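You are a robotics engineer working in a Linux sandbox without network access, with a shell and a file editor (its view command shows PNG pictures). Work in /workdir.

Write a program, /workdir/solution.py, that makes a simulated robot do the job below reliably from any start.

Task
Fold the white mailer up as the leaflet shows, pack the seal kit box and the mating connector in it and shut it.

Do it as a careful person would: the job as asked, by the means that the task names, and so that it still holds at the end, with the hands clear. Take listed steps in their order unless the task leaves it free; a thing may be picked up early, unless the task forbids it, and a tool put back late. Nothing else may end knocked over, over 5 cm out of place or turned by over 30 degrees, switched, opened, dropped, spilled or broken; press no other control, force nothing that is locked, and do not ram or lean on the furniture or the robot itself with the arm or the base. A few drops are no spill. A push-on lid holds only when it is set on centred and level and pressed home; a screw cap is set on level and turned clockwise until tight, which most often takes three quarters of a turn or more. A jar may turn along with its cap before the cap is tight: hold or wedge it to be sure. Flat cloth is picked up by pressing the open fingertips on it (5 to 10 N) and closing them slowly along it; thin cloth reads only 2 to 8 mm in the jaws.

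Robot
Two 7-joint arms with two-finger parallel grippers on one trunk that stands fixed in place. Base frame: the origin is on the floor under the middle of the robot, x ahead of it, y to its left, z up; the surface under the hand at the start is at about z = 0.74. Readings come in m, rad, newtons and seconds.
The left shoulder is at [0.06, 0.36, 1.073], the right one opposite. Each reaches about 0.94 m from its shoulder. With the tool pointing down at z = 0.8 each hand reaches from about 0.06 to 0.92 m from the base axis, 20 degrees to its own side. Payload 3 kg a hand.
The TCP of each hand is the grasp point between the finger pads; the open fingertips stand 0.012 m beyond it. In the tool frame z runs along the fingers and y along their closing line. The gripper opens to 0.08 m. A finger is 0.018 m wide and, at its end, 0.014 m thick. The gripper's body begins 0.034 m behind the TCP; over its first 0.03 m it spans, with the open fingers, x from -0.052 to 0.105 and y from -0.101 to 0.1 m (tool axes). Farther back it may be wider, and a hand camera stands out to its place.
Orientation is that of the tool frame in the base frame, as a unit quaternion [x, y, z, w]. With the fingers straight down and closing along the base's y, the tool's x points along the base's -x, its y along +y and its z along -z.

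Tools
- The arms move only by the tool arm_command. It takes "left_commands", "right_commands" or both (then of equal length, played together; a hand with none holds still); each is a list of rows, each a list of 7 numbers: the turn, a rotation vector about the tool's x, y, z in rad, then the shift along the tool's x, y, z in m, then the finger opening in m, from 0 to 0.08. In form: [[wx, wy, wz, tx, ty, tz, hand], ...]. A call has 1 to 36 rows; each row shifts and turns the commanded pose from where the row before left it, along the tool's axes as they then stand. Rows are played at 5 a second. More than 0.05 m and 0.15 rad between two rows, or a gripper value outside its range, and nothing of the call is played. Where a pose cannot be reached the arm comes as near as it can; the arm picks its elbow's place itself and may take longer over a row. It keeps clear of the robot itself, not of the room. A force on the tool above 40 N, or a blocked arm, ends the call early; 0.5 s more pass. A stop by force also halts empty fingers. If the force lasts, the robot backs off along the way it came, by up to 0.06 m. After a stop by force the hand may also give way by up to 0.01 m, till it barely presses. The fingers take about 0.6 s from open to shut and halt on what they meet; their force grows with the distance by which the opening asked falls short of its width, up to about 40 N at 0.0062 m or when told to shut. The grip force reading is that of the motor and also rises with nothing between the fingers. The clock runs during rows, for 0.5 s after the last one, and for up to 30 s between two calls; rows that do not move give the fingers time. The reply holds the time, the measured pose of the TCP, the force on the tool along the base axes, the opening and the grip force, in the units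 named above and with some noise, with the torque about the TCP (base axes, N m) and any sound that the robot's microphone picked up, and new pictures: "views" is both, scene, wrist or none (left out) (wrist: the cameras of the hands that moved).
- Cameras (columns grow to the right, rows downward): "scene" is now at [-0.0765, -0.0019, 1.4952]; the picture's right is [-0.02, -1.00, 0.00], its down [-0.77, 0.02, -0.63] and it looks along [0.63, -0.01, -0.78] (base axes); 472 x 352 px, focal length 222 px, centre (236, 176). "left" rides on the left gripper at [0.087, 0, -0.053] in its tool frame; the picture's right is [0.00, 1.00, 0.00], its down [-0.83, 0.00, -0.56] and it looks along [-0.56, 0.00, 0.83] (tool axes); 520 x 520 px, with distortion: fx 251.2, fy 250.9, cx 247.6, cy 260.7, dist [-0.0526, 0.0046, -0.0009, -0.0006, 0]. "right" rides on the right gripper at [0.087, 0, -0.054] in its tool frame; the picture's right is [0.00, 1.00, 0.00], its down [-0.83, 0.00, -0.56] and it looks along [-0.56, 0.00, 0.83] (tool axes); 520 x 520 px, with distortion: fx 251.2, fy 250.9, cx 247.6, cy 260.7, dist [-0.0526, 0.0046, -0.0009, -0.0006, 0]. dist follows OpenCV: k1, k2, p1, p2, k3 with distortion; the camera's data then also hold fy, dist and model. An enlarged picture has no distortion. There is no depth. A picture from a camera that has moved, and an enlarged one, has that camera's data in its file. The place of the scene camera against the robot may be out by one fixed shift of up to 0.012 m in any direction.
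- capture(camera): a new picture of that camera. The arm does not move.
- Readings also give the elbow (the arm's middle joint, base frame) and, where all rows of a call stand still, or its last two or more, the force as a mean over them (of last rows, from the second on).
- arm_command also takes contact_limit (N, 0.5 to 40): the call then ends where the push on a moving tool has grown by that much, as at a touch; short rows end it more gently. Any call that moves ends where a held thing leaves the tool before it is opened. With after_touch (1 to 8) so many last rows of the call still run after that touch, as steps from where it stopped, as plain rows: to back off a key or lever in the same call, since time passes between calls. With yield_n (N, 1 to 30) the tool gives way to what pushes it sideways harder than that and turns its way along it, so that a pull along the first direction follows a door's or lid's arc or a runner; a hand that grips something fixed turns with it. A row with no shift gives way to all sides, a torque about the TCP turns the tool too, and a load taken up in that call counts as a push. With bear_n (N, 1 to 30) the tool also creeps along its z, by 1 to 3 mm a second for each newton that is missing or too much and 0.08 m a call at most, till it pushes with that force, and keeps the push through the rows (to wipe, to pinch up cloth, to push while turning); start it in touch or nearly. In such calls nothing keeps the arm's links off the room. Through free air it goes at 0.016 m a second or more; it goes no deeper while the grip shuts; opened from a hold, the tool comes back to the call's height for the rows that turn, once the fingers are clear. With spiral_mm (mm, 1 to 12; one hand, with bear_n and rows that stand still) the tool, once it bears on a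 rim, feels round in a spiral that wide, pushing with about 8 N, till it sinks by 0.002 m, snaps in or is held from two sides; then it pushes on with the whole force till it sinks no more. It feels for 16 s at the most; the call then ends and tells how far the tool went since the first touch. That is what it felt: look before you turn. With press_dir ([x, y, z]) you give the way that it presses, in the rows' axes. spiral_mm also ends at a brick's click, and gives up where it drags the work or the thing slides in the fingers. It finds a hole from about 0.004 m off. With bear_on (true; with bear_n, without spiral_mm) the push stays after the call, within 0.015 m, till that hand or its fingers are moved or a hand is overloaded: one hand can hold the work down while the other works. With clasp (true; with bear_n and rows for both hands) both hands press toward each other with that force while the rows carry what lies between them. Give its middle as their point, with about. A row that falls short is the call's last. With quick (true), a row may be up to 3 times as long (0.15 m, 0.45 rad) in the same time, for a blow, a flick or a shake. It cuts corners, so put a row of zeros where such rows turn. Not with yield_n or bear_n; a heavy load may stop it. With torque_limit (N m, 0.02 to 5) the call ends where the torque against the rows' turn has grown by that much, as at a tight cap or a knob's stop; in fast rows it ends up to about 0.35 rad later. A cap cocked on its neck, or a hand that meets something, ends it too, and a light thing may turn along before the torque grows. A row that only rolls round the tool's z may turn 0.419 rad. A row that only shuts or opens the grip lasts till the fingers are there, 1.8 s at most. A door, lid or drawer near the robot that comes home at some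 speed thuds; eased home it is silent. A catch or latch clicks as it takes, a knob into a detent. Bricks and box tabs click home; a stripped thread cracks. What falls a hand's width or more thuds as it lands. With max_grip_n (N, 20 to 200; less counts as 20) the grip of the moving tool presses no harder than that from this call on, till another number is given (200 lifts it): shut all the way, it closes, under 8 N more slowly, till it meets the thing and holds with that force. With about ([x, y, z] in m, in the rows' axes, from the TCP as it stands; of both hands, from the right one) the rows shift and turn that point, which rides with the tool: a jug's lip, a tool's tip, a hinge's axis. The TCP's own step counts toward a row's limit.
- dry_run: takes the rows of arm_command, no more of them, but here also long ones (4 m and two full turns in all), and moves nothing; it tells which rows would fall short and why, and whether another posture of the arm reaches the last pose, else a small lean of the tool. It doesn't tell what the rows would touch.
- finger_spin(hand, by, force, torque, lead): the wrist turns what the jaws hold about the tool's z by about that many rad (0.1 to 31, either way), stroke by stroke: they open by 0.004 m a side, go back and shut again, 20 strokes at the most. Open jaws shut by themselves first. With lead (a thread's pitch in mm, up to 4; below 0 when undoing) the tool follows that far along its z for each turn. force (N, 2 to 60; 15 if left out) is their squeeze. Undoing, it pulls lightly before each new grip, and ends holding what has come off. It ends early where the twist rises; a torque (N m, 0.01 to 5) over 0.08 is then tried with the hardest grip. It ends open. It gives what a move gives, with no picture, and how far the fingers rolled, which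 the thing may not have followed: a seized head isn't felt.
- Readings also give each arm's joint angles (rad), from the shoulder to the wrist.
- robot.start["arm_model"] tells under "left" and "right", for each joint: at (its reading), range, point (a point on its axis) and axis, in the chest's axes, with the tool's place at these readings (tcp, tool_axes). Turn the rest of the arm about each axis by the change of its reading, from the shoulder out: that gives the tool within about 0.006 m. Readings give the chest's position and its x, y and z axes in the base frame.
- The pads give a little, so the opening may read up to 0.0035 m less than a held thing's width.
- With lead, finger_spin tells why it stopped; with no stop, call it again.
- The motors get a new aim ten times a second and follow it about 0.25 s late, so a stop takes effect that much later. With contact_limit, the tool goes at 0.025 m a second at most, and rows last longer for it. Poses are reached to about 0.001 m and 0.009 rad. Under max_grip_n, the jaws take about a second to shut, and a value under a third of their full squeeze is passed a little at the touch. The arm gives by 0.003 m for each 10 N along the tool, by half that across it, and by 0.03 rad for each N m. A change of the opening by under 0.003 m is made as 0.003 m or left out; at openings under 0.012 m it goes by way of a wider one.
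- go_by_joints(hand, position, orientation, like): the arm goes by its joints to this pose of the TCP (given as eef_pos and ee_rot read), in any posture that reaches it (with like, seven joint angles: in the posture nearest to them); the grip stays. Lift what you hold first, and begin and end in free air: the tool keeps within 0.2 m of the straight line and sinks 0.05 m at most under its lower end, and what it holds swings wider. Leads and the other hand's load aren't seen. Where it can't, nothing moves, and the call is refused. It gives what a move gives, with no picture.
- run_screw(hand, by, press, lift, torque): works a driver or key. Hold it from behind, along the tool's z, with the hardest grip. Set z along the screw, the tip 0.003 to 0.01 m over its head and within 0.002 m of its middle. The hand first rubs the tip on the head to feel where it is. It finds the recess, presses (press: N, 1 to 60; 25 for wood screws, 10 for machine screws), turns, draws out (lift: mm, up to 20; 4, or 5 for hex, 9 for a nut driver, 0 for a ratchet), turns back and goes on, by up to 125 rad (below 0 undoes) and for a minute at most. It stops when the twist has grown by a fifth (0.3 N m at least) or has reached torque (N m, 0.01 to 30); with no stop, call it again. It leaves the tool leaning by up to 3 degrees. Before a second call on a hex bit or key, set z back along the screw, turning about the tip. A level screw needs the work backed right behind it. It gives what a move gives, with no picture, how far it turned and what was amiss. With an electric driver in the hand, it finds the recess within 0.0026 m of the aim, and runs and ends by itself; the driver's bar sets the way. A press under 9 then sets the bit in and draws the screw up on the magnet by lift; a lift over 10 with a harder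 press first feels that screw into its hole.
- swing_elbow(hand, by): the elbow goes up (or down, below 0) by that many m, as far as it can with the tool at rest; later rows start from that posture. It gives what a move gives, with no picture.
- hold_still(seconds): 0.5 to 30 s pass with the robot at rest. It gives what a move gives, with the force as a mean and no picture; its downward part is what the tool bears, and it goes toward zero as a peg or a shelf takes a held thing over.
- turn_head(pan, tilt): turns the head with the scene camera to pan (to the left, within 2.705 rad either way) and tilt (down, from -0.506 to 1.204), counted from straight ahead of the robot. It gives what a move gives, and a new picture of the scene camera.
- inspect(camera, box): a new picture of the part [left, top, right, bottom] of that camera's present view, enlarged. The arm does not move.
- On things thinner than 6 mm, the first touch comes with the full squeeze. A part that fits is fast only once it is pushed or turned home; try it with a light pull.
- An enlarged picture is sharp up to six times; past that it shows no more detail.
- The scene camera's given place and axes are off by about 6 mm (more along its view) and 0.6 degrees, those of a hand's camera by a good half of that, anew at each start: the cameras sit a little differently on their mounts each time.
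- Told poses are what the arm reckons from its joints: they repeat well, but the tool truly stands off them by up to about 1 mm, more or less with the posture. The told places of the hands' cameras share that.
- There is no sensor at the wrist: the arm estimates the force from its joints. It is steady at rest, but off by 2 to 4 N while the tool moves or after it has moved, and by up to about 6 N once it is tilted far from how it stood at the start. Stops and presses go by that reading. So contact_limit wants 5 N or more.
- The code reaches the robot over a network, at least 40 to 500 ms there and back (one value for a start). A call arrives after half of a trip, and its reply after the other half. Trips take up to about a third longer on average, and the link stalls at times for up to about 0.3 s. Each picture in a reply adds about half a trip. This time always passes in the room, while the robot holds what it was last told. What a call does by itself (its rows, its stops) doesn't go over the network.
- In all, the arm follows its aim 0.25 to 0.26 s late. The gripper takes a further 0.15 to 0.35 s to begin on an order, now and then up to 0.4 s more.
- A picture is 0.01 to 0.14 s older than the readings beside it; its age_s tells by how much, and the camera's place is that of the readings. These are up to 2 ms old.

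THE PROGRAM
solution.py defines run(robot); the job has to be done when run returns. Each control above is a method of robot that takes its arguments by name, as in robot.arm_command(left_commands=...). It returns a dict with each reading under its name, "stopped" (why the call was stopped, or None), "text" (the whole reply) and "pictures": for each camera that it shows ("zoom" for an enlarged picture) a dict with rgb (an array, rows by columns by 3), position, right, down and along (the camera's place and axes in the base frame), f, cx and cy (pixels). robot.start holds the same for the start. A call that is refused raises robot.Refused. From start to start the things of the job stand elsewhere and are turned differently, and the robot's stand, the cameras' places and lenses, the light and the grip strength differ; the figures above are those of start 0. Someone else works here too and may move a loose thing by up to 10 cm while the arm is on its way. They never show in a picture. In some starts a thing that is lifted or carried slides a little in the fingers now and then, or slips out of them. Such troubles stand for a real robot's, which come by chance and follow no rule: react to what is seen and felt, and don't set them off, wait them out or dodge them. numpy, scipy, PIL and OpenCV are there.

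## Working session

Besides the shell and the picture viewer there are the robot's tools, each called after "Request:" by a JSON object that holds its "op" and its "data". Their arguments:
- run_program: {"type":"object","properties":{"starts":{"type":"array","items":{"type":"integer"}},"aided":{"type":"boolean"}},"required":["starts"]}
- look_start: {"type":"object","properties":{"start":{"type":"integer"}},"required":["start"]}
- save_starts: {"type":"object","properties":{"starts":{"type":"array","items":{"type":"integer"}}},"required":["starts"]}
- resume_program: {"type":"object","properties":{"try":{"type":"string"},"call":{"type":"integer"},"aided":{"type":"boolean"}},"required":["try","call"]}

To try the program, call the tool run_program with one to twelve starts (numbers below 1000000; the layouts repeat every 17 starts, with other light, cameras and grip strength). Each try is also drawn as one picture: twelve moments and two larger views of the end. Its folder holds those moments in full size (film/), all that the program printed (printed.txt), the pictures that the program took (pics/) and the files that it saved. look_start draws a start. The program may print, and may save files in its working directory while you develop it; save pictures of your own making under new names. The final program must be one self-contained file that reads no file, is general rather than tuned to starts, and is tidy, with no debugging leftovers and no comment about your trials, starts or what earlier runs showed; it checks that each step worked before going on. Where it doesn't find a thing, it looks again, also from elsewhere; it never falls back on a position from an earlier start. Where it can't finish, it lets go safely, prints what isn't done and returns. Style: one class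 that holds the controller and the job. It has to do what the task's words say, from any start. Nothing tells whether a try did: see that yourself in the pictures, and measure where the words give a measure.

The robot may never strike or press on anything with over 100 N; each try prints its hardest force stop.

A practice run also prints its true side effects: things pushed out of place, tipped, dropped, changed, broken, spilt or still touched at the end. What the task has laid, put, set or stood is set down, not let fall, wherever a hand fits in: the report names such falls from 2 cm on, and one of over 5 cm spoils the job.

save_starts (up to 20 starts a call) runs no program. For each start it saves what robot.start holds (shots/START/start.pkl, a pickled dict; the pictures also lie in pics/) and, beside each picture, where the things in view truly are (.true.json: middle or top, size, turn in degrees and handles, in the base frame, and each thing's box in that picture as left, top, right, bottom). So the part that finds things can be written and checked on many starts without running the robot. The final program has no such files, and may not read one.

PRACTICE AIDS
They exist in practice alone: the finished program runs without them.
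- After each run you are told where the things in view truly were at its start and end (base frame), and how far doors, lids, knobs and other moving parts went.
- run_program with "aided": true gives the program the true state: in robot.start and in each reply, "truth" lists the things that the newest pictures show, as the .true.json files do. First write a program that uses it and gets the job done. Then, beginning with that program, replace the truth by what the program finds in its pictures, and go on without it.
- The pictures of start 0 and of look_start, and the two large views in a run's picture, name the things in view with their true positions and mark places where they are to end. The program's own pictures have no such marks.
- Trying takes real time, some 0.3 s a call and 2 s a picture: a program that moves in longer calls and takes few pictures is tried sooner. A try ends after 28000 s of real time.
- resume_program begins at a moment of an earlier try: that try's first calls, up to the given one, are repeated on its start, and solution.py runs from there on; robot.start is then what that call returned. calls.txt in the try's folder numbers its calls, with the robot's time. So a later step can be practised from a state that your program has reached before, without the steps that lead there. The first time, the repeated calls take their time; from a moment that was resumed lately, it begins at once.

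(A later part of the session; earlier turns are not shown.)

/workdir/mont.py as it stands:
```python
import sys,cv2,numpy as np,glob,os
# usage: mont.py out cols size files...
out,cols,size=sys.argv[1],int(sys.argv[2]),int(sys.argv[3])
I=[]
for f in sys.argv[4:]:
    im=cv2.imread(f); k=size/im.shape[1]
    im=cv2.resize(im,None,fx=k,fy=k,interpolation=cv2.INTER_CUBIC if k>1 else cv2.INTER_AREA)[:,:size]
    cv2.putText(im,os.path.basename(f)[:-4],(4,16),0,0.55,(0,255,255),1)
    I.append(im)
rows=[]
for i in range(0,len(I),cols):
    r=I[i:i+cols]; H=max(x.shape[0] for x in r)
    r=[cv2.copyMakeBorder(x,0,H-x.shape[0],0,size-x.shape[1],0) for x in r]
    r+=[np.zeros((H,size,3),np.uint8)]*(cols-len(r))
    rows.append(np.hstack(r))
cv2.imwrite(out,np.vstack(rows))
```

```bash
cd /workdir && cat dev/core.py && cat dev/go.py && cat b.sh last.sh
```

```text
import numpy as np, cv2
from scipy.spatial.transform import Rotation
np.set_printoptions(precision=2, suppress=True, linewidth=200)
TABLE = 740.0
CARD = 3.0

# Corners of the gripper's body, its side box and its camera, in the tool frame.
HULL = np.array([(x, y, z) for xs, w, zs in (((-20, 20), 100, (-34, -107)), ((-52,), 15, (-43, -80)), ((108,), 15, (-48, -82)))
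                 for x in xs for y in (-w, w) for z in zs], float)

def turn(axis, degrees):
    return Rotation.from_euler(axis, degrees, degrees=True).as_matrix()

def rigid(R=np.eye(3), p=(0, 0, 0)):
    T = np.eye(4); T[:3, :3] = R; T[:3, 3] = p
    return T

def shift(x, y, z):
    return rigid(p=(x, y, z))

def about(axis, degrees, point):
    R = turn(axis, degrees)
    return rigid(R, np.array(point) - R @ point)

def apply(T, P):
    return np.asarray(P, float) @ T[:3, :3].T + T[:3, 3]

def tool(camera, lean=0, toward=0):
    """Fingers down with the camera at azimuth `camera`, then the wrist leant toward azimuth `toward`."""
    return turn('z', toward) @ turn('y', lean) @ turn('z', camera - toward) @ np.diag([1., -1, -1])

def place(R, point, at=(0, 0, 12)):
    """Tool pose with orientation R that puts the tool's point `at` on `point`."""
    return rigid(R, np.array(point, float) - R @ np.array(at, float))

def yaw_of(T):
    return np.degrees(np.arctan2(T[1, 1], T[0, 1])) - 90

def wrap(a):
    return (a + 180) % 360 - 180

def sin(a): return np.sin(np.radians(a))
def cos(a): return np.cos(np.radians(a))

class Trouble(Exception):
    pass

class Base:
    def __init__(self, robot):
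        self.robot = robot
        self.last = robot.start
        self.aim, self.gap = {}, {}
        for h in ('left', 'right'):
            self.aim[h] = self.pose(h)
            self.gap[h] = float(np.clip(1000 * self.last[h + '_opening'], 0, 80))
        self.box = np.eye(4)
        self.T = {}
        self.note(robot.start)

    def pose(self, h):
        return rigid(Rotation.from_quat(self.last[h + '_ee_rot']).as_matrix(), 1000 * np.array(self.last[h + '_eef_pos']))

    def note(self, r):
        if 'left_eef_pos' in r: self.last = r
        for t in r.get('truth') or []: self.T[t['name'].replace('white mailer ', '')] = t
        self.seen = [t['name'].replace('white mailer ', '') for t in r.get('truth') or []]
        return r

    def world(self, T, frame=None):
        """Pose given in the mailer's frame -> base frame; a mirrored frame mirrors the hand too."""
        W = (self.box if frame is None else frame) @ T
        return W @ np.diag([1., -1, 1, 1]) if np.linalg.det(W) < 0 else W

    def local(self, W):
        T = np.linalg.inv(self.box) @ W
        return T @ np.diag([1., -1, 1, 1]) if np.linalg.det(T) < 0 else T

    def move(self, paths, speed=100, spin=35, frame=None, tag='', strict=True, **options):
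        """paths: hand -> list of waypoints; a waypoint is a pose, an opening in mm, (pose, opening) or None (wait)."""
        rows = {h: [] for h in paths}
        for i in range(max(map(len, paths.values()))):
            legs, count = {}, 1
            for h, path in paths.items():
                way = path[i] if i < len(path) else None
                goal, gap = way if isinstance(way, tuple) else (way, None) if isinstance(way, np.ndarray) else (None, way)
                start = self.aim[h]
                goal = start if goal is None else self.world(goal, frame)
                rotation = Rotation.from_matrix(start[:3, :3].T @ goal[:3, :3]).as_rotvec()
                travel = goal[:3, 3] - start[:3, 3]
                count = max(count, int(np.ceil(max(np.linalg.norm(travel) / speed, np.degrees(np.linalg.norm(rotation)) / spin) * 5 - 1e-6)))
                legs[h] = start[:3, :3], rotation, travel
                self.aim[h] = goal
                if gap is not None: self.gap[h] = gap
            for h, (R, rotation, travel) in legs.items():
                for j in range(count):
                    axes = R @ Rotation.from_rotvec(rotation * j / count).as_matrix()
                    if (HULL @ axes[2]).min() + self.aim[h][2, 3] - travel[2] * (1 - j / count) < TABLE - 2:
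                        raise Trouble('the hand would meet the table')
                    rows[h].append([*map(float, rotation / count), *map(float, axes.T @ travel / count / 1000), self.gap[h] / 1000])
        total = len(next(iter(rows.values())))
        views = options.pop('views', None)
        for first in range(0, total, 36):
            if views and first + 36 >= total: options['views'] = views
            r = self.note(self.robot.arm_command(**{h + '_commands': rows[h][first:first + 36] for h in rows}, **options))
            short = 'out of reach' in r['text']
            if r['stopped'] or short: break
        self.report(tag, paths, r)
        if r['stopped'] or short:
            for h in (('left', 'right') if r['stopped'] else paths): self.aim[h] = self.pose(h)
            if strict: raise Trouble(r['stopped'] or 'out of reach')
        return r

    def wait(self, s):
        return self.note(self.robot.hold_still(seconds=s))

    # ---- development only
    def angles(self):
        return ' '.join(''.join(w[0] for w in k.split()) + ('' if len(k.split()) > 1 else k[1:]) + '=%.1f' % self.T[k]['now'] for k in sorted(self.seen) if 'now' in self.T[k] and abs(self.T[k]['now']) > 2)

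    def report(self, tag, hands, r):
        known = ('time_s', 'left_', 'right_', 'chest', 'head', 'left joints', 'right joints', 'stops so far')
        extra = [l for l in r['text'].split('\n') if not l.startswith(known) or 'out of reach' in l]
        if not tag and not extra: return
        out = f"[{r['time_s']:.0f}] {tag}"
        M = self.box[:3, :3]
        for h in hands:
            P = self.pose(h)
            out += f" {h[0]}: e={np.round(M.T @ (P[:3, 3] - self.aim[h][:3, 3]), 1)} F={np.round(M.T @ r[h + '_ft_force']).astype(int)} g={r[h + '_opening'] * 1000:.1f}"
        print(out, '|', self.angles(), self.off(), *extra)

    PIV = {'back wall': (0, 54), 'front wall': (0, -54), 'left outer wall': (-88.2, 0), 'right outer wall': (88.2, 0)}
    def true_box(self):
        m = self.T['white mailer']
        A, Q = [(0, 0)], [m['centre'][:2]]
        for k in self.seen:
            if k in self.PIV: A.append(self.PIV[k]); Q.append(self.T[k]['pivot'][:2])
        A = np.array(A, float); Q = np.array(Q) * 1000; a = A - A.mean(0); q = Q - Q.mean(0)
        th = np.degrees(np.arctan2((a[:, 0] * q[:, 1] - a[:, 1] * q[:, 0]).sum(), (a * q).sum())) if len(A) > 2 else m['yaw']
        R = turn('z', th)
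        return rigid(R, [*(Q.mean(0) - R[:2, :2] @ A.mean(0)), TABLE]) @ np.diag([self.mirror, 1, 1, 1])

    def off(self):
        if 'white mailer' not in self.seen: return ''
        D = np.linalg.inv(self.box) @ self.true_box(); m = self.T['white mailer']
        return f"off({D[0, 3]:.0f},{D[1, 3]:.0f},{yaw_of(D):.0f})" + (f" z={m['centre'][2] * 1000 - 741.5:.0f} tilt={m['tilt']}" if m['tilt'] else '')

    def peek(self, point=(0, 0, 30), half=60):
        if not hasattr(self, 'scene'):
            self.scene = self.robot.capture(camera='scene')['pictures']['scene']
        c = self.scene; d = apply(self.box, point) / 1000 - c['position']
        u = c['cx'] + c['f'] * (d @ c['right']) / (d @ c['along']); v = c['cy'] + c['f'] * (d @ c['down']) / (d @ c['along'])
        self.note(self.robot.inspect(camera='scene', box=[int(u - half), int(v - half * .75), int(u + half), int(v + half * .75)]))
        print('    peek', self.angles(), self.off())

    def joints(self):
        print('    q', np.array(self.last['left_joint angles']), np.array(self.last['right_joint angles']))

def main(job, steps):
    try:
        steps(job)
    except Trouble as e:
        print('TROUBLE', e); job.joints()
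        job.peek(half=110)
    print(' ' * 2500)
def steps(j):
    j.choose(-1); j.locate()
    j.box = rigid(turn('z', -90), (520, 20, TABLE)) @ np.diag([-1., 1, 1, 1])
    A, B = j.first, j.second
    j.gap[A] = 0
    j.move({A: [j.wall_grip()]})
    j.tuck(B); j.joints()
    j.wing(B); j.joints()
    j.let_go(A, (-130, -40, 110))
    j.swap(); A, B = j.first, j.second
    j.take_side_wall(A); j.joints()
    j.wing(B); j.joints()
    j.let_go(A, (-130, -40, 110))
    j.shut(); j.joints()
def run(robot): main(Job(robot), steps)
#!/bin/bash
cd /workdir; cat dev/core.py dev/steps.py dev/go.py > solution.py; python3 -m py_compile solution.py
#!/bin/bash
# last.sh [cols size lines]: log of the newest run and a montage of its zoom pictures
d=$(ls -td runs/*/ | head -1); echo $d $(date +%T) calls: $(tail -1 $d/calls.txt | cut -c1-60)
grep -v '^\s*$' $d/printed.txt | sed -E "s/ [lr](be|fe|iw|ow|wt)=(89|9[01]|88)\.[0-9]//g" | cut -c1-330 | tail -${3:-70}
f=$(ls $d/pics/*zoom.png 2>/dev/null)
[ -n "$f" ] && python3 mont.py pics/a.png ${1:-3} ${2:-470} $f
```

```bash
cd /workdir && cat dev/steps.py
```

```text
WORLD = np.eye(4)
EDGE = (-9, 0, 12)      # the fingertips' edge away from the camera
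NEAR = (9, 0, 12)       # the fingertips' edge on the camera's side

TIP = np.array([[x, y, 0] for x in (-9, 9) for y in (-14.3, 14.3)])
PAD = (0, 40, 12)       # the tip of one pad with the jaws wide open

class Job(Base):
    def choose(self, mirror):
        self.mirror = mirror
        self.first, self.second = ('left', 'right') if mirror > 0 else ('right', 'left')

    def swap(self):
        self.choose(-self.mirror)
        self.box = self.box @ np.diag([-1., 1, 1, 1])

    def locate(self):
        self.note(self.robot.capture(camera='scene'))
        self.box = self.true_box()

    def drag_to(self, goal):
        centre = (0, 50, 0)
        for _ in range(8):
            self.locate()
            here, there = apply(self.box, centre), apply(goal, centre)
            angle = wrap(yaw_of(goal) - yaw_of(self.box))
            print('drag', there - here, angle)
            if abs(angle) < 4 and np.linalg.norm(there - here) < 12: return
            angle = np.clip(angle * 1.1, -70, 70)
            paths = {}
            for h, side in (('left', 90), ('right', -90)):
                R = tool(side, 16, side)
                def at(t, z):
                    a = side + angle * (t - 0.5)
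                    return place(R, here + (there - here) * t * 1.1 + [105 * cos(a), 105 * sin(a), z], NEAR)
                paths[h] = [at(0, 40), at(0, 8), at(0, -0.5), None] + [at(t, -0.5) for t in np.linspace(0, 1, 7)[1:]] + [at(1, 40)]
            self.move({h: [(p[0], 0), p[1]] for h, p in paths.items()}, 200, 40, frame=WORLD)
            self.move({h: p[2:-1] for h, p in paths.items()}, 20, frame=WORLD, tag='drag')
            self.move({h: p[-1:] for h, p in paths.items()}, frame=WORLD)

    def front_wall(self):
        A, B = self.first, self.second
        x = -30
        hold = tool(-90, 47, 90)
        def lifter(angle, radius, lean):
            return place(tool(0, lean, -90), (x, 54 - radius * cos(angle), 0.5 + radius * sin(angle)), PAD)
        self.move({A: [(shift(0, 0, 60) @ lifter(0, 182, 3), 80)], B: [(place(hold, (x, 108, 60), EDGE), 80)]}, 200, 40)
        self.move({A: [shift(0, 0, 8) @ lifter(0, 180, 3)], B: [place(hold, (x, 108, 8), EDGE)]})
        self.move({A: [lifter(0, 180, 3), None], B: [place(hold, (x, 108, -2.5), EDGE), None]}, 25, tag='hold')
        self.move({A: [lifter(0, 168, 3), None]}, 20, tag='engage')
        self.move({A: [lifter(a, 168 - a / 15, 3 - a / 2) for a in range(3, 37, 3)]}, 50, tag='lift')
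        self.move({A: [lifter(a, r, 3 - a / 2) for a, r in ((30, 167), (24, 168), (18, 170), (14, 174), (12, 186))]}, 50, tag='ease')
        self.move({A: [lifter(4.5, 186, 44), lifter(4.2, 160, 44)]}, 50, tag='under')
        self.move({A: [lifter(a, r, lean) for a, r, lean in ((10, 157, 48), (19, 153, 54))]}, 40, tag='raise')
        self.box = self.box @ shift(0, 4, 0)
        def grip(base, wall, lift=0):
            return shift(0, 0, lift) @ about('x', -base, (0, 54, 1.5)) @ about('x', -wall, (0, -54, 1.5)) @ place(tool(0, 90, -90), (x, -54 - 51, 1.5))
        self.move({A: [grip(32, 4), 0, None, None, None]}, 30, tag='grip')
        self.move({B: [place(hold, (x, 108, 15), EDGE), place(hold, (x, 260, 200), EDGE)]}, 150)
        self.move({A: [grip(24, 20), grip(12, 40), grip(0, 58, 1)] + [grip(0, a, 1) for a in range(70, 131, 10)]}, 60, tag='over')
        for a in (133, 136):
            self.move({A: [grip(0, a, 1), None]}, 20, 10, tag='over')
        self.wait(30)
        self.move({A: [grip(0, a, 1) for a in range(130, 79, -10)]}, 60, tag='back')
        return grip(0, 80, 1)

    def carry(self, hand, held, goal):
        """Slide the mailer to the frame `goal` with the hand that grips it at `held`."""
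        start, angle = self.box, wrap(yaw_of(goal) - yaw_of(self.box))
        path = []
        for t in np.linspace(0, 1, 7)[1:]:
            frame = rigid(turn('z', angle * t) @ start[:3, :3], start[:3, 3] + (goal[:3, 3] - start[:3, 3]) * t)
            path.append(self.world(held, frame))
        self.move({hand: path}, 80, 30, frame=WORLD, tag='carry')
        self.box = frame

    def back_wall(self):
        A, B = self.first, self.second
        hold = tool(180, 24, 180)
        def pusher(angle, x=None):
            s = 192
            depth, lean = np.interp(angle, (8, 30), (60, 36)), np.interp(angle, (8, 30, 90, 140), (44, 65, 65, 50))
            clear = np.interp(angle, (0, 45, 90, 140), (15, 16, 10.5, 10))
            return place(tool(-90, lean, 0), (x or depth, 54 + s * cos(angle) + clear * sin(angle), 1.5 + s * sin(angle) - clear * cos(angle)), (0, -40, 12))
        self.move({A: [(place(hold, (-174, 0, 90), NEAR), 80)], B: [(shift(0, 0, 100) @ pusher(8, 100), 80)]}, 200, 40)
        self.move({A: [place(hold, (-174, 0, 20), NEAR)]})
        self.move({A: [place(hold, (-174, 0, -3), NEAR), None]}, 25, tag='hold')
        self.move({B: [pusher(7.5, 100), pusher(7.5)]}, 80, tag='under')
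        for first, last in ((15, 60), (70, 100), (110, 130), (135, 140), (143, 146)):
            self.move({B: [pusher(a) for a in np.linspace(first, last, 4)], A: [None]}, 80, tag='push %d' % last)
        self.peek((0, 0, 60), 70); self.joints()
        self.wait(30)
        self.move({B: [pusher(a) for a in np.linspace(145, 70, 8)]}, 80, tag='back')
        self.move({B: [pusher(70, 160)], A: [place(hold, (-190, 0, 100), NEAR)]}, tag='free')
        self.peek((0, 0, 80), 70)

    def wall_grip(self, wall=88, x=-55, tilt=25, depth=48):
        return about('x', -wall, (0, -54, 1.5)) @ place(turn('z', -tilt) @ tool(180, 90, -90), (x, -54 - depth, 1.5))

    def take_front_wall(self, hand, wall=79):
        self.move({hand: [(shift(0, 0, 60) @ self.wall_grip(wall), 45)]}, 200, 40)
        self.move({hand: [self.wall_grip(wall), 0, None, None, None, self.wall_grip(88), None]}, 60, tag='take')

    def ear_pusher(self, R, end, wall, angle, height, radius=40):
        """Shut fingers, turned as R, touching the outside of an ear that is folded by `angle`."""
        ear = about('x', end * wall, (0, end * 54, 1.5)) @ about('y', -angle, (85, 0, 1.5))
        out = -ear[:3, 2]
        reach = (TIP @ R.T @ out).min()
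        return place(R, apply(ear, (85 + radius, end * (54 + height), 0)) - out * reach)

    def ears(self, hand, wall):
        def low(angle):
            azimuth = np.interp(angle, (0, 45), (15, 0))
            return self.ear_pusher(tool(azimuth + 180, np.interp(angle, (45, 90), (62, 50)), azimuth), 1, 87, angle, 36)
        def back(angle):
            return self.ear_pusher(tool(-90, 25, -70), 1, wall, angle, 24)
        def front(angle):
            return self.ear_pusher(tool(-90, 20, 0), -1, 87, angle, 30)
        start = shift(0, 16, 0) @ low(0)
        self.move({hand: [(shift(60, 0, 70) @ start, 0), shift(30, 0, 10) @ start, start]}, 150, 40)
        self.move({hand: [low(a) for a in (0, 15, 30, 45, 60, 75, 90, 98, 106)]}, 50, tag='ear')
        self.move({hand: [low(a) for a in (90, 70, 50)] + [shift(50, 0, 20) @ low(50), shift(30, -30, 60) @ back(30), back(30)]}, 80, tag='free')
        self.move({hand: [back(a) for a in np.linspace(45, 150, 10)] + [None]}, 50, tag='crease'); self.peek((50, 0, 40), 45)
        self.wait(15)
        self.move({hand: [back(a) for a in (135, 115, 95, 75)] + [shift(10, 0, 70) @ back(75), shift(0, -12, 70) @ front(0), shift(0, -12, 0) @ front(0)]}, 80, tag='free')
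        self.move({hand: [front(a) for a in np.linspace(0, 152, 14)] + [None]}, 50, tag='crease'); self.peek((50, 0, 40), 45)
        self.wait(15)
        self.move({hand: [front(a) for a in (135, 115, 95, 75)] + [shift(40, 0, 70) @ front(75)]}, 80, tag='free')

    def raise_back_wall(self, hand):
        R = tool(180, 62, 0)
        self.move({hand: [place(R, (175, 40, 150)), place(R, (175, 125, 125)), place(R, (116, 125, 120))]}, 120, 40)
        self.move({hand: [place(R, (116, 58, 125)), None]}, 40, tag='upright')
        self.move({hand: [place(R, (116, 100, 122)), place(R, (175, 100, 122))]}, 40, tag='free')

    def side_wall(self, holder, hand):
        def pusher(fold, over=0, gap=0, lean=45, radius=112, roll=90):
            panel = about('y', -fold, (88.2, 0, 1.5)) @ about('y', -over, (155, 0, 1.5))
            reach = gap / 2 + 14.3
            corner = (9, 0, 12) if roll == 0 else (0, reach, 12) if roll == 90 else (9, reach, 12)
            return place(tool(180 + roll, lean, 0), apply(panel, (88.2 + radius, -8, 0)), corner), gap
        def jaws(inner, outer):
            d = np.subtract(inner, outer); middle = np.add(inner, outer) / 2
            return place(tool(-90, np.degrees(np.arctan2(d[1], -d[0])), 0), (middle[0], -8, middle[1])), float(np.hypot(*d))
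        under = pusher(8, lean=47, radius=120, roll=0)[0]
        self.move({holder: [about('y', -5, (-100, 0, 0)) @ self.wall_grip()], hand: [(shift(35, 0, 60) @ under, 0), shift(35, 0, 5) @ under]}, 120, 40)
        self.move({hand: [shift(25, 0, 0) @ under, under]}, 40, tag='under'); self.peek((100, 0, 40), 60)
        self.move({holder: [self.wall_grip()], hand: [pusher(20, radius=116, roll=0)]}, 40, tag='down')
        self.move({hand: [pusher(30, roll=0), pusher(40, roll=0), pusher(50, roll=30), pusher(60, roll=60), pusher(72), pusher(82), pusher(90), pusher(90, 10)]}, 60, tag='up')
        self.move({hand: [pusher(90, 25, 20, 40), pusher(90, 40, 40, 35), pusher(90, 55, 56, 30)]}, 40, tag='over')
        roll = (((45, 82), (93, 54)), ((42, 68), (90.5, 40)), ((43, 50), (90.2, 32)), ((51.5, 33), (90, 28)), ((66, 28), (90, 27)), ((74, 27), (90, 27)), ((79, 25), (90, 25)))
        self.move({hand: [jaws(*r) for r in roll]}, 30, tag='roll', strict=False)
        clicks = 0
        for gap in (0, 11, 0, 11, 36, 0, 11, 0, 11, 36, 0, 11, 0, 11):
            r = self.move({hand: [gap] + [None] * 6}, tag='seat %d' % gap, strict=False, bear_n=20)
            print('      z=%.1f' % (self.local(self.pose(hand))[2, 3] - 12))
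            clicks += r['text'].count('click')
            if clicks >= 2 and gap: break
        self.move({hand: [30, None, None, None]}, strict=False)
        self.aim[hand] = self.pose(hand)
        self.move({hand: [shift(0, 0, 70) @ self.local(self.aim[hand])]}, strict=False)
        self.aim[hand] = self.pose(hand)
        self.peek((70, 0, 60), 45)

    def side_grip(self):
        return place(tool(-90, 35, -90), (-85, -25, 46))

    def take_side_wall(self, hand):
        self.move({hand: [(shift(0, -40, 80) @ self.side_grip(), 36)]}, 200, 40)
        self.move({hand: [shift(0, -15, 30) @ self.side_grip(), self.side_grip(), 0, None, None, None]}, 60, tag='take')

    def let_go(self, hand, away=(-60, -40, 110)):
        here = self.local(self.aim[hand])
        self.move({hand: [36, None, None, here @ shift(0, 0, -40), shift(*away) @ here]}, 120)

    def lid_frame(self, lid):
        return about('x', 88.5, (0, 54, 1.5)) @ about('x', lid, (0, 119, 1.5))

    def tuck_path(self):
        way = ((88, 214, 0), (60, 213, 0), (27, 210, 0), (15, 202, 30), (8, 192, 50), (2, 178, 62), (-4, 163, 66), (0, 149, 62), (14, 141, 46), (27, 136, 32), (39, 131, 19), (46, 129, 12))
        return [(place(tool(0), (15, y + gap / 2, z)), gap) for y, z, gap in way]

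    def tuck(self, hand):
        path = self.tuck_path()
        self.move({hand: [(shift(60, 0, 60) @ path[0][0], 0), shift(0, 0, 30) @ path[0][0], path[0]]}, 150, 40)
        for k in range(1, 12, 2):
            self.move({hand: path[k:k + 2]}, 40, tag='tuck', strict=False); self.peek((0, 30, 150), 50)
        self.wait(20)
        self.move({hand: path[-2:4:-1] + [shift(0, 0, 40) @ path[5][0], shift(110, 0, 40) @ path[5][0]]}, 60, tag='free', strict=False); self.peek((0, 30, 150), 50)

    def wing_pusher(self, angle):
        wing = self.lid_frame(np.interp(angle, (0, 15, 60, 110, 165), (0, 8, 5, -2, -7))) @ about('y', -angle, (77, 0, 1.5))
        azimuth = np.interp(angle, (0, 60, 165), (12, 0, -33))
        R, out = tool(azimuth + 180, 78, azimuth), -wing[:3, 2]
        return place(R, apply(wing, (77 + 43, 119 + 58, 0)) - out * (TIP @ R.T @ out).min())

    def wing(self, hand):
        start = shift(0, 16, 0) @ self.wing_pusher(0)
        self.move({hand: [(shift(70, 0, 30) @ start, 0), shift(35, 0, 0) @ start, start]}, 150, 40)
        for angles in ((0, 15, 30, 45, 60), (75, 90, 105, 120), (135, 150, 163)):
            self.move({hand: [self.wing_pusher(a) for a in angles]}, 50, tag='wing'); self.peek((0, 30, 120), 50)
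        self.wait(20)
        self.move({hand: [self.wing_pusher(a) for a in (150, 130, 110, 90, 75)] + [shift(60, 0, 10) @ self.wing_pusher(75)]}, 70, tag='free'); self.peek((0, 30, 120), 50)

    def lid_presser(self, lid, press=0):
        crease = apply(self.lid_frame(lid), (-25, 223.7, 1.5))
        return place(tool(180, 10, 180), crease + (0, 0, 1.5 * (sin(lid) + cos(lid)) - press), NEAR)

    def tuck_pusher(self, y, z):
        R = tool(125, 78, -55)
        return place(R, (22, y - (TIP @ R.T)[:, 1].max(), z))

    def shut(self):
        A, B = self.first, self.second
        self.move({A: [(shift(-80, 0, 60) @ self.lid_presser(2), 0), shift(0, 0, 12) @ self.lid_presser(2)], B: [(shift(60, -40, 30) @ self.tuck_pusher(-90, 99), 0), self.tuck_pusher(-90, 99)]}, 150, 40)
        self.move({A: [self.lid_presser(2, 2.5), None]}, 20, tag='press')
        for angles in ((5, 10, 15, 20), (28, 36, 44, 50)):
            self.move({A: [self.lid_presser(a, np.interp(a, (10, 30), (2.5, 0))) for a in angles]}, 40, tag='lid'); self.peek((0, 0, 90), 50)
        self.move({B: [self.tuck_pusher(-41, 98)]}, 40, tag='tuck in'); self.peek((0, 0, 90), 50)
        self.move({A: [self.lid_presser(a) for a in (56, 62, 68)], B: [self.tuck_pusher(y, z) for y, z in ((-42, 92), (-45, 88), (-48, 85))]}, 30, tag='enter'); self.peek((0, 0, 90), 50)
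        self.move({B: [shift(60, -40, 30) @ self.tuck_pusher(-90, 99)]}, 100)
        for a in (78, 86, 90, 92):
            self.move({A: [self.lid_presser(a), None]}, 30, tag='home %d' % a, strict=False); self.peek((0, 0, 70), 50)
        self.move({A: [shift(0, 0, 60) @ self.lid_presser(90), shift(-150, 0, 100) @ self.lid_presser(90)]}, 60, tag='free'); self.peek((0, 0, 70), 50)
```

```bash
cd /workdir && cat dev/model.py && cat vis.py && cat t.py && ls runs | tail -8 && cat runs/041_start12/calls.txt | tail -50
```

```text
"""Offline geometry: blank kinematics, hand boxes, clearances, simple IK."""
import sys, pickle, numpy as np, cv2
sys.path.insert(0, '/workdir/dev')
from core import *
def _panels():
    P = {'base': (None, None, None, [(-88.2, -54), (88.2, -54), (88.2, 54), (-88.2, 54)]),
         'fw': ('base', (0, -54), (0, -1), [(-85, -54), (85, -54), (85, -118.5), (-85, -118.5)]),
         'bw': ('base', (0, 54), (0, 1), [(-85, 54), (85, 54), (85, 119), (-85, 119)]),
         'lid': ('bw', (0, 119), (0, 1), [(-77.3, 119), (77.3, 119), (77.3, 223.7), (-77.3, 223.7)]),
         'tf': ('lid', (0, 223.7), (0, 1), [(-72, 223.7), (72, 223.7), (72, 259), (66, 275), (50, 281.3), (-50, 281.3), (-66, 275), (-72, 259)])}
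    ear = [(85, 116.5), (109.5, 114.5), (134.3, 100.3), (134.3, 60), (130, 56.5), (85, 56.5)]
    wing = [(77, 121.5), (86, 123), (95, 127), (110, 139), (120, 151), (131.5, 166.5), (131.5, 197), (77, 216.5)]
    for k, s in (('l', -1), ('r', 1)):
        m = lambda pts, t=1: [(s * x, t * y) for x, y in pts]
        P[k + 'fe'] = ('fw', (85 * s, 0), (s, 0), m(ear, -1))
        P[k + 'be'] = ('bw', (85 * s, 0), (s, 0), m(ear))
        P[k + 'lw'] = ('lid', (77 * s, 0), (s, 0), m(wing))
        P[k + 'ow'] = ('base', (88.2 * s, 0), (s, 0), m([(88.2, -55.3), (153.3, -55.3), (153.3, 55.3), (88.2, 55.3)]))
        P[k + 'wt'] = (k + 'ow', (153.3 * s, 0), (s, 0), m([(153.3, -53), (160, -53), (160, 53), (153.3, 53)]))
        P[k + 'iw'] = (k + 'wt', (160 * s, 0), (s, 0), m([(160, -51.5), (222.3, -48.2), (222.3, 48.2), (160, 51.5)]))
    return P
PANELS = _panels()
def frames(ang):
    F = {}
    for k, (par, p, u, poly) in PANELS.items():
        if par is None: F[k] = shift(0, 0, 1.5); continue
        R = Rotation.from_rotvec(np.radians(ang.get(k, 0)) * np.array([u[1], -u[0], 0.])).as_matrix()
        p = np.array([*p, 0.]); F[k] = F[par] @ rigid(R, p - R @ p)
    return F
def _samples(poly, step=3):
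    poly = np.array(poly, float); pts = []
    for a, b in zip(poly, np.roll(poly, -1, 0)):
        pts += list(np.linspace(a, b, int(np.linalg.norm(b - a) / 2) + 2))
    for x in np.arange(poly[:, 0].min(), poly[:, 0].max(), step * 2):
        for y in np.arange(poly[:, 1].min(), poly[:, 1].max(), step * 2):
            if cv2.pointPolygonTest(poly.astype(np.float32), (float(x), float(y)), False) > 0: pts.append((x, y))
    return np.c_[np.array(pts), np.zeros(len(pts))]
SAMPLES = {k: _samples(v[3]) for k, v in PANELS.items()}
def cloud(ang):
    F = frames(ang)
    return {k: apply(F[k], SAMPLES[k]) for k in PANELS}
def boxes(gap):
    g = gap / 2; B = {}
    for n, s in (('+', 1), ('-', -1)):
        for nm, a, b, z0, z1 in (('tip', 0, 14.3, -5.5, 12), ('mid', 3, 21, -16, -5.5), ('root', 3, 26, -34, -16)):
            ys = sorted((s * (g + a), s * (g + b))); B[nm + n] = ((-9, ys[0], z0), (9, ys[1], z1))
    B.update(body=((-20, -100, -107), (20, 100, -34)), blk=((-52, -15, -80), (-20, 15, -43)), cam=((72, -15, -82), (108, 15, -48)),
             brk=((20, -6, -95), (72, 6, -58)), wrist=((-42, -42, -260), (42, 42, -107)))
    return list(B), np.array([v[0] for v in B.values()], float), np.array([v[1] for v in B.values()], float)
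def sdist(P, lo, hi):
    d = np.maximum(lo[:, None] - P[None], P[None] - hi[:, None])
    return np.linalg.norm(np.maximum(d, 0), axis=2) + np.minimum(d.max(2), 0)
def corners(lo, hi):
    return np.array([[[(l, h)[i][0], (l, h)[j][1], (l, h)[k][2]] for i in (0, 1) for j in (0, 1) for k in (0, 1)] for l, h in zip(lo, hi)])
def hand_points(T, gap):
    n, lo, hi = boxes(gap); pts = []
    for l, h in zip(lo, hi):
        g = [np.linspace(l[i], h[i], int((h[i] - l[i]) / 12) + 2) for i in range(3)]
        Q = np.stack(np.meshgrid(*g), -1).reshape(-1, 3); pts.append(Q[((Q == l) | (Q == h)).any(1)])
    return apply(T, np.vstack(pts))
def clear(T, gap, C, limit=12):
    """[(distance, hand part, thing)] for everything nearer than limit."""
    n, lo, hi = boxes(gap); inv = np.linalg.inv(T); out = []
    for k, P in C.items():
        d = sdist(apply(inv, P), lo, hi).min(1) - (0 if k == 'other' else 1.5)
        out += [(round(float(x), 1), nm, k) for x, nm in zip(d, n) if x < limit]
    z = apply(T, corners(lo, hi).reshape(-1, 3))[:, 2].reshape(-1, 8).min(1)
    out += [(round(float(x), 1), nm, 'table') for x, nm in zip(z, n) if x < limit]
    return sorted(out)
def show(tag, T, gap, ang, other=None, limit=10):
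    C = cloud(ang)
    if other is not None: C['other'] = hand_points(*other)
    seen = set(); out = []
    for d, nm, k in clear(T, gap, C, limit):
        key = (nm if nm[-1] not in '+-' else nm[-1], k)
        if key not in seen: seen.add(key); out.append(f'{nm}/{k}={d}')
    print(tag, ' '.join(out))
START = pickle.load(open('/workdir/shots/12/start.pkl', 'rb'))
ARM = START['arm_model']
def fk(h, q):
    m = ARM[h]; T = np.eye(4); pts, axes = [], []
    for p, a, d in zip(1000 * np.array(m['point']) + (0, 0, 1073), np.array(m['axis']), np.array(q) - m['at']):
        pts.append(apply(T, p)); axes.append(T[:3, :3] @ a)
        R = Rotation.from_rotvec(a / np.linalg.norm(a) * d).as_matrix(); T = T @ rigid(R, p - R @ p)
    return T @ rigid(np.array(m['tool_axes']).T, 1000 * np.array(m['tcp']) + (0, 0, 1073)), np.array(pts), np.array(axes)
def ik(h, W, q):
    q = np.array(q, float); lo, hi = np.array(ARM[h]['range']).T
    for _ in range(150):
        T, p, a = fk(h, q)
        e = np.r_[(W[:3, 3] - T[:3, 3]) / 300, Rotation.from_matrix(W[:3, :3] @ T[:3, :3].T).as_rotvec()]
        if np.linalg.norm(e) < 1e-3: break
        J = np.vstack([np.cross(a, T[:3, 3] - p).T / 300, a.T])
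        w = 1 / (1 + 0.02 / np.maximum(np.minimum(q - lo, hi - q), 0.01) ** 2); Jw = J * w
        dq = Jw.T @ np.linalg.solve(Jw @ J.T + 1e-4 * np.eye(6), e)
        q = np.clip(q + dq * min(1, 0.2 / np.abs(dq).max()), lo, hi)
    return q, float(np.linalg.norm(e)), p
import json,cv2,numpy as np
def load(p):
    c=json.load(open(p+'.json')); c['rgb']=cv2.imread(p+'.png')[:,:,::-1].copy()
    for k in('position','right','down','along'): c[k]=np.array(c[k],float)
    return c
def proj(c,P):
    d=np.asarray(P,float)-c['position']
    z=d@c['along']; x=d@c['right']/z; y=d@c['down']/z
    if c.get('dist') is not None:
        k1,k2,p1,p2,k3=c['dist']; r2=x*x+y*y; g=1+k1*r2+k2*r2**2+k3*r2**3
        x,y=x*g+2*p1*x*y+p2*(r2+2*x*x),y*g+p1*(r2+2*y*y)+2*p2*x*y
    return np.stack([c['cx']+c['f']*x,c['cy']+c.get('fy',c['f'])*y],-1)
def rect(c,O,U,V,ur,vr,s):
    u=np.arange(ur[0],ur[1],1/s); v=np.arange(vr[1],vr[0],-1/s)
    P=np.array(O)+u[None,:,None]*np.array(U)/1000+v[:,None,None]*np.array(V)/1000
    q=proj(c,P).astype(np.float32)-0.5
    return cv2.remap(c['rgb'],q[...,0],q[...,1],cv2.INTER_CUBIC)
def grid(im,ur,vr,s,step):
    im=im.copy(); o=im.copy()
    for u in range(int(np.ceil(ur[0]/step))*step,int(ur[1]),step):
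        x=int((u-ur[0])*s); cv2.line(o,(x,0),(x,im.shape[0]),(255,0,0),1); cv2.putText(im,str(u),(x+2,12),0,0.4,(255,255,0),1)
    for v in range(int(np.ceil(vr[0]/step))*step,int(vr[1]),step):
        y=int((vr[1]-v)*s); cv2.line(o,(0,y),(im.shape[1],y),(255,0,0),1); cv2.putText(im,str(v),(2,y-2),0,0.4,(255,255,0),1)
    return cv2.addWeighted(im,0.7,o,0.3,0)
import sys; sys.path.insert(0,'dev')
from model import *
exec(open('dev/steps.py').read())
j=Job.__new__(Job)
box=dict(fw=88,bw=88.5,**{s+k:90 for s in 'lr' for k in('fe','be','ow','wt','iw')})
print('tuck')
for (T,g),l,t in zip(j.tuck_path(),(0,5,10,10,10,10,10,10,6,2,0,0),(0,0,20,38,52,70,90,110,128,142,160,170)):
    show((l,t),T,g,dict(box,lid=l,tf=t),other=(j.wall_grip(),0),limit=6)
    if t in(20,110,170): show('   holder',j.wall_grip(),3,dict(box,lid=l,tf=t),limit=6)
print('wing')
show('side grip',j.side_grip(),9,dict(box,lid=8,tf=97,llw=95),limit=8)
for a in (0,30,60,90,120,140,163):
    l=np.interp(a, (0, 15, 60, 110, 165), (0, 8, 5, -2, -7))
    show(a,j.wing_pusher(a),0,dict(box,lid=l,tf=97,rlw=a),other=(j.side_grip(),9),limit=10)
show('wall holder',j.wing_pusher(163),0,{},other=(j.wall_grip(),0),limit=20)
print('shut')
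for l,t,y,z in ((2,95,-90,92),(28,95,-90,92),(44,95,-90,92),(50,95,-90,92),(50,115,-42,92),(56,114,-42,90),(62,110,-44,88),(68,108,-47,86)):
    a=dict(box,lid=l,tf=t,llw=92,rlw=92)
    show(('A',l),j.lid_presser(l),0,a,limit=6); show(('   B',t),j.tuck_pusher(y,z),0,a,other=(j.lid_presser(l),0),limit=12)
    F=frames(a); print('        tip',apply(F['tf'],(0,281.3,0))[1:])
034_start12
035_start12
036_start12
037_start12
038_start12
039_start12
040_start12
041_start12
179 545.3 s arm_command
180 545.5 s inspect
181 566.3 s hold_still
182 569.0 s arm_command
183 569.2 s inspect
184 575.2 s arm_command
185 578.1 s arm_command
186 578.3 s inspect
187 580.6 s arm_command
188 580.8 s inspect
189 582.4 s arm_command
190 582.6 s inspect
191 603.4 s hold_still
192 606.3 s arm_command
193 606.5 s inspect
194 609.9 s arm_command
195 614.8 s arm_command
196 618.7 s arm_command
197 624.6 s arm_command
198 627.5 s arm_command
199 627.7 s inspect
200 629.9 s arm_command
201 630.1 s inspect
202 631.7 s arm_command
203 631.9 s inspect
204 652.7 s hold_still
205 655.6 s arm_command
206 655.8 s inspect
207 659.5 s arm_command
208 667.8 s arm_command
209 669.5 s arm_command
210 671.6 s arm_command
211 671.8 s inspect
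212 674.2 s arm_command
213 674.4 s inspect
214 676.6 s arm_command
215 676.8 s inspect
216 678.8 s arm_command
217 679.0 s inspect
218 681.0 s arm_command
219 682.7 s arm_command
220 682.9 s inspect
221 684.5 s arm_command
222 684.7 s inspect
223 686.1 s arm_command
224 686.3 s inspect
225 687.5 s arm_command
226 687.7 s inspect
227 692.3 s arm_command
228 692.5 s inspect
```

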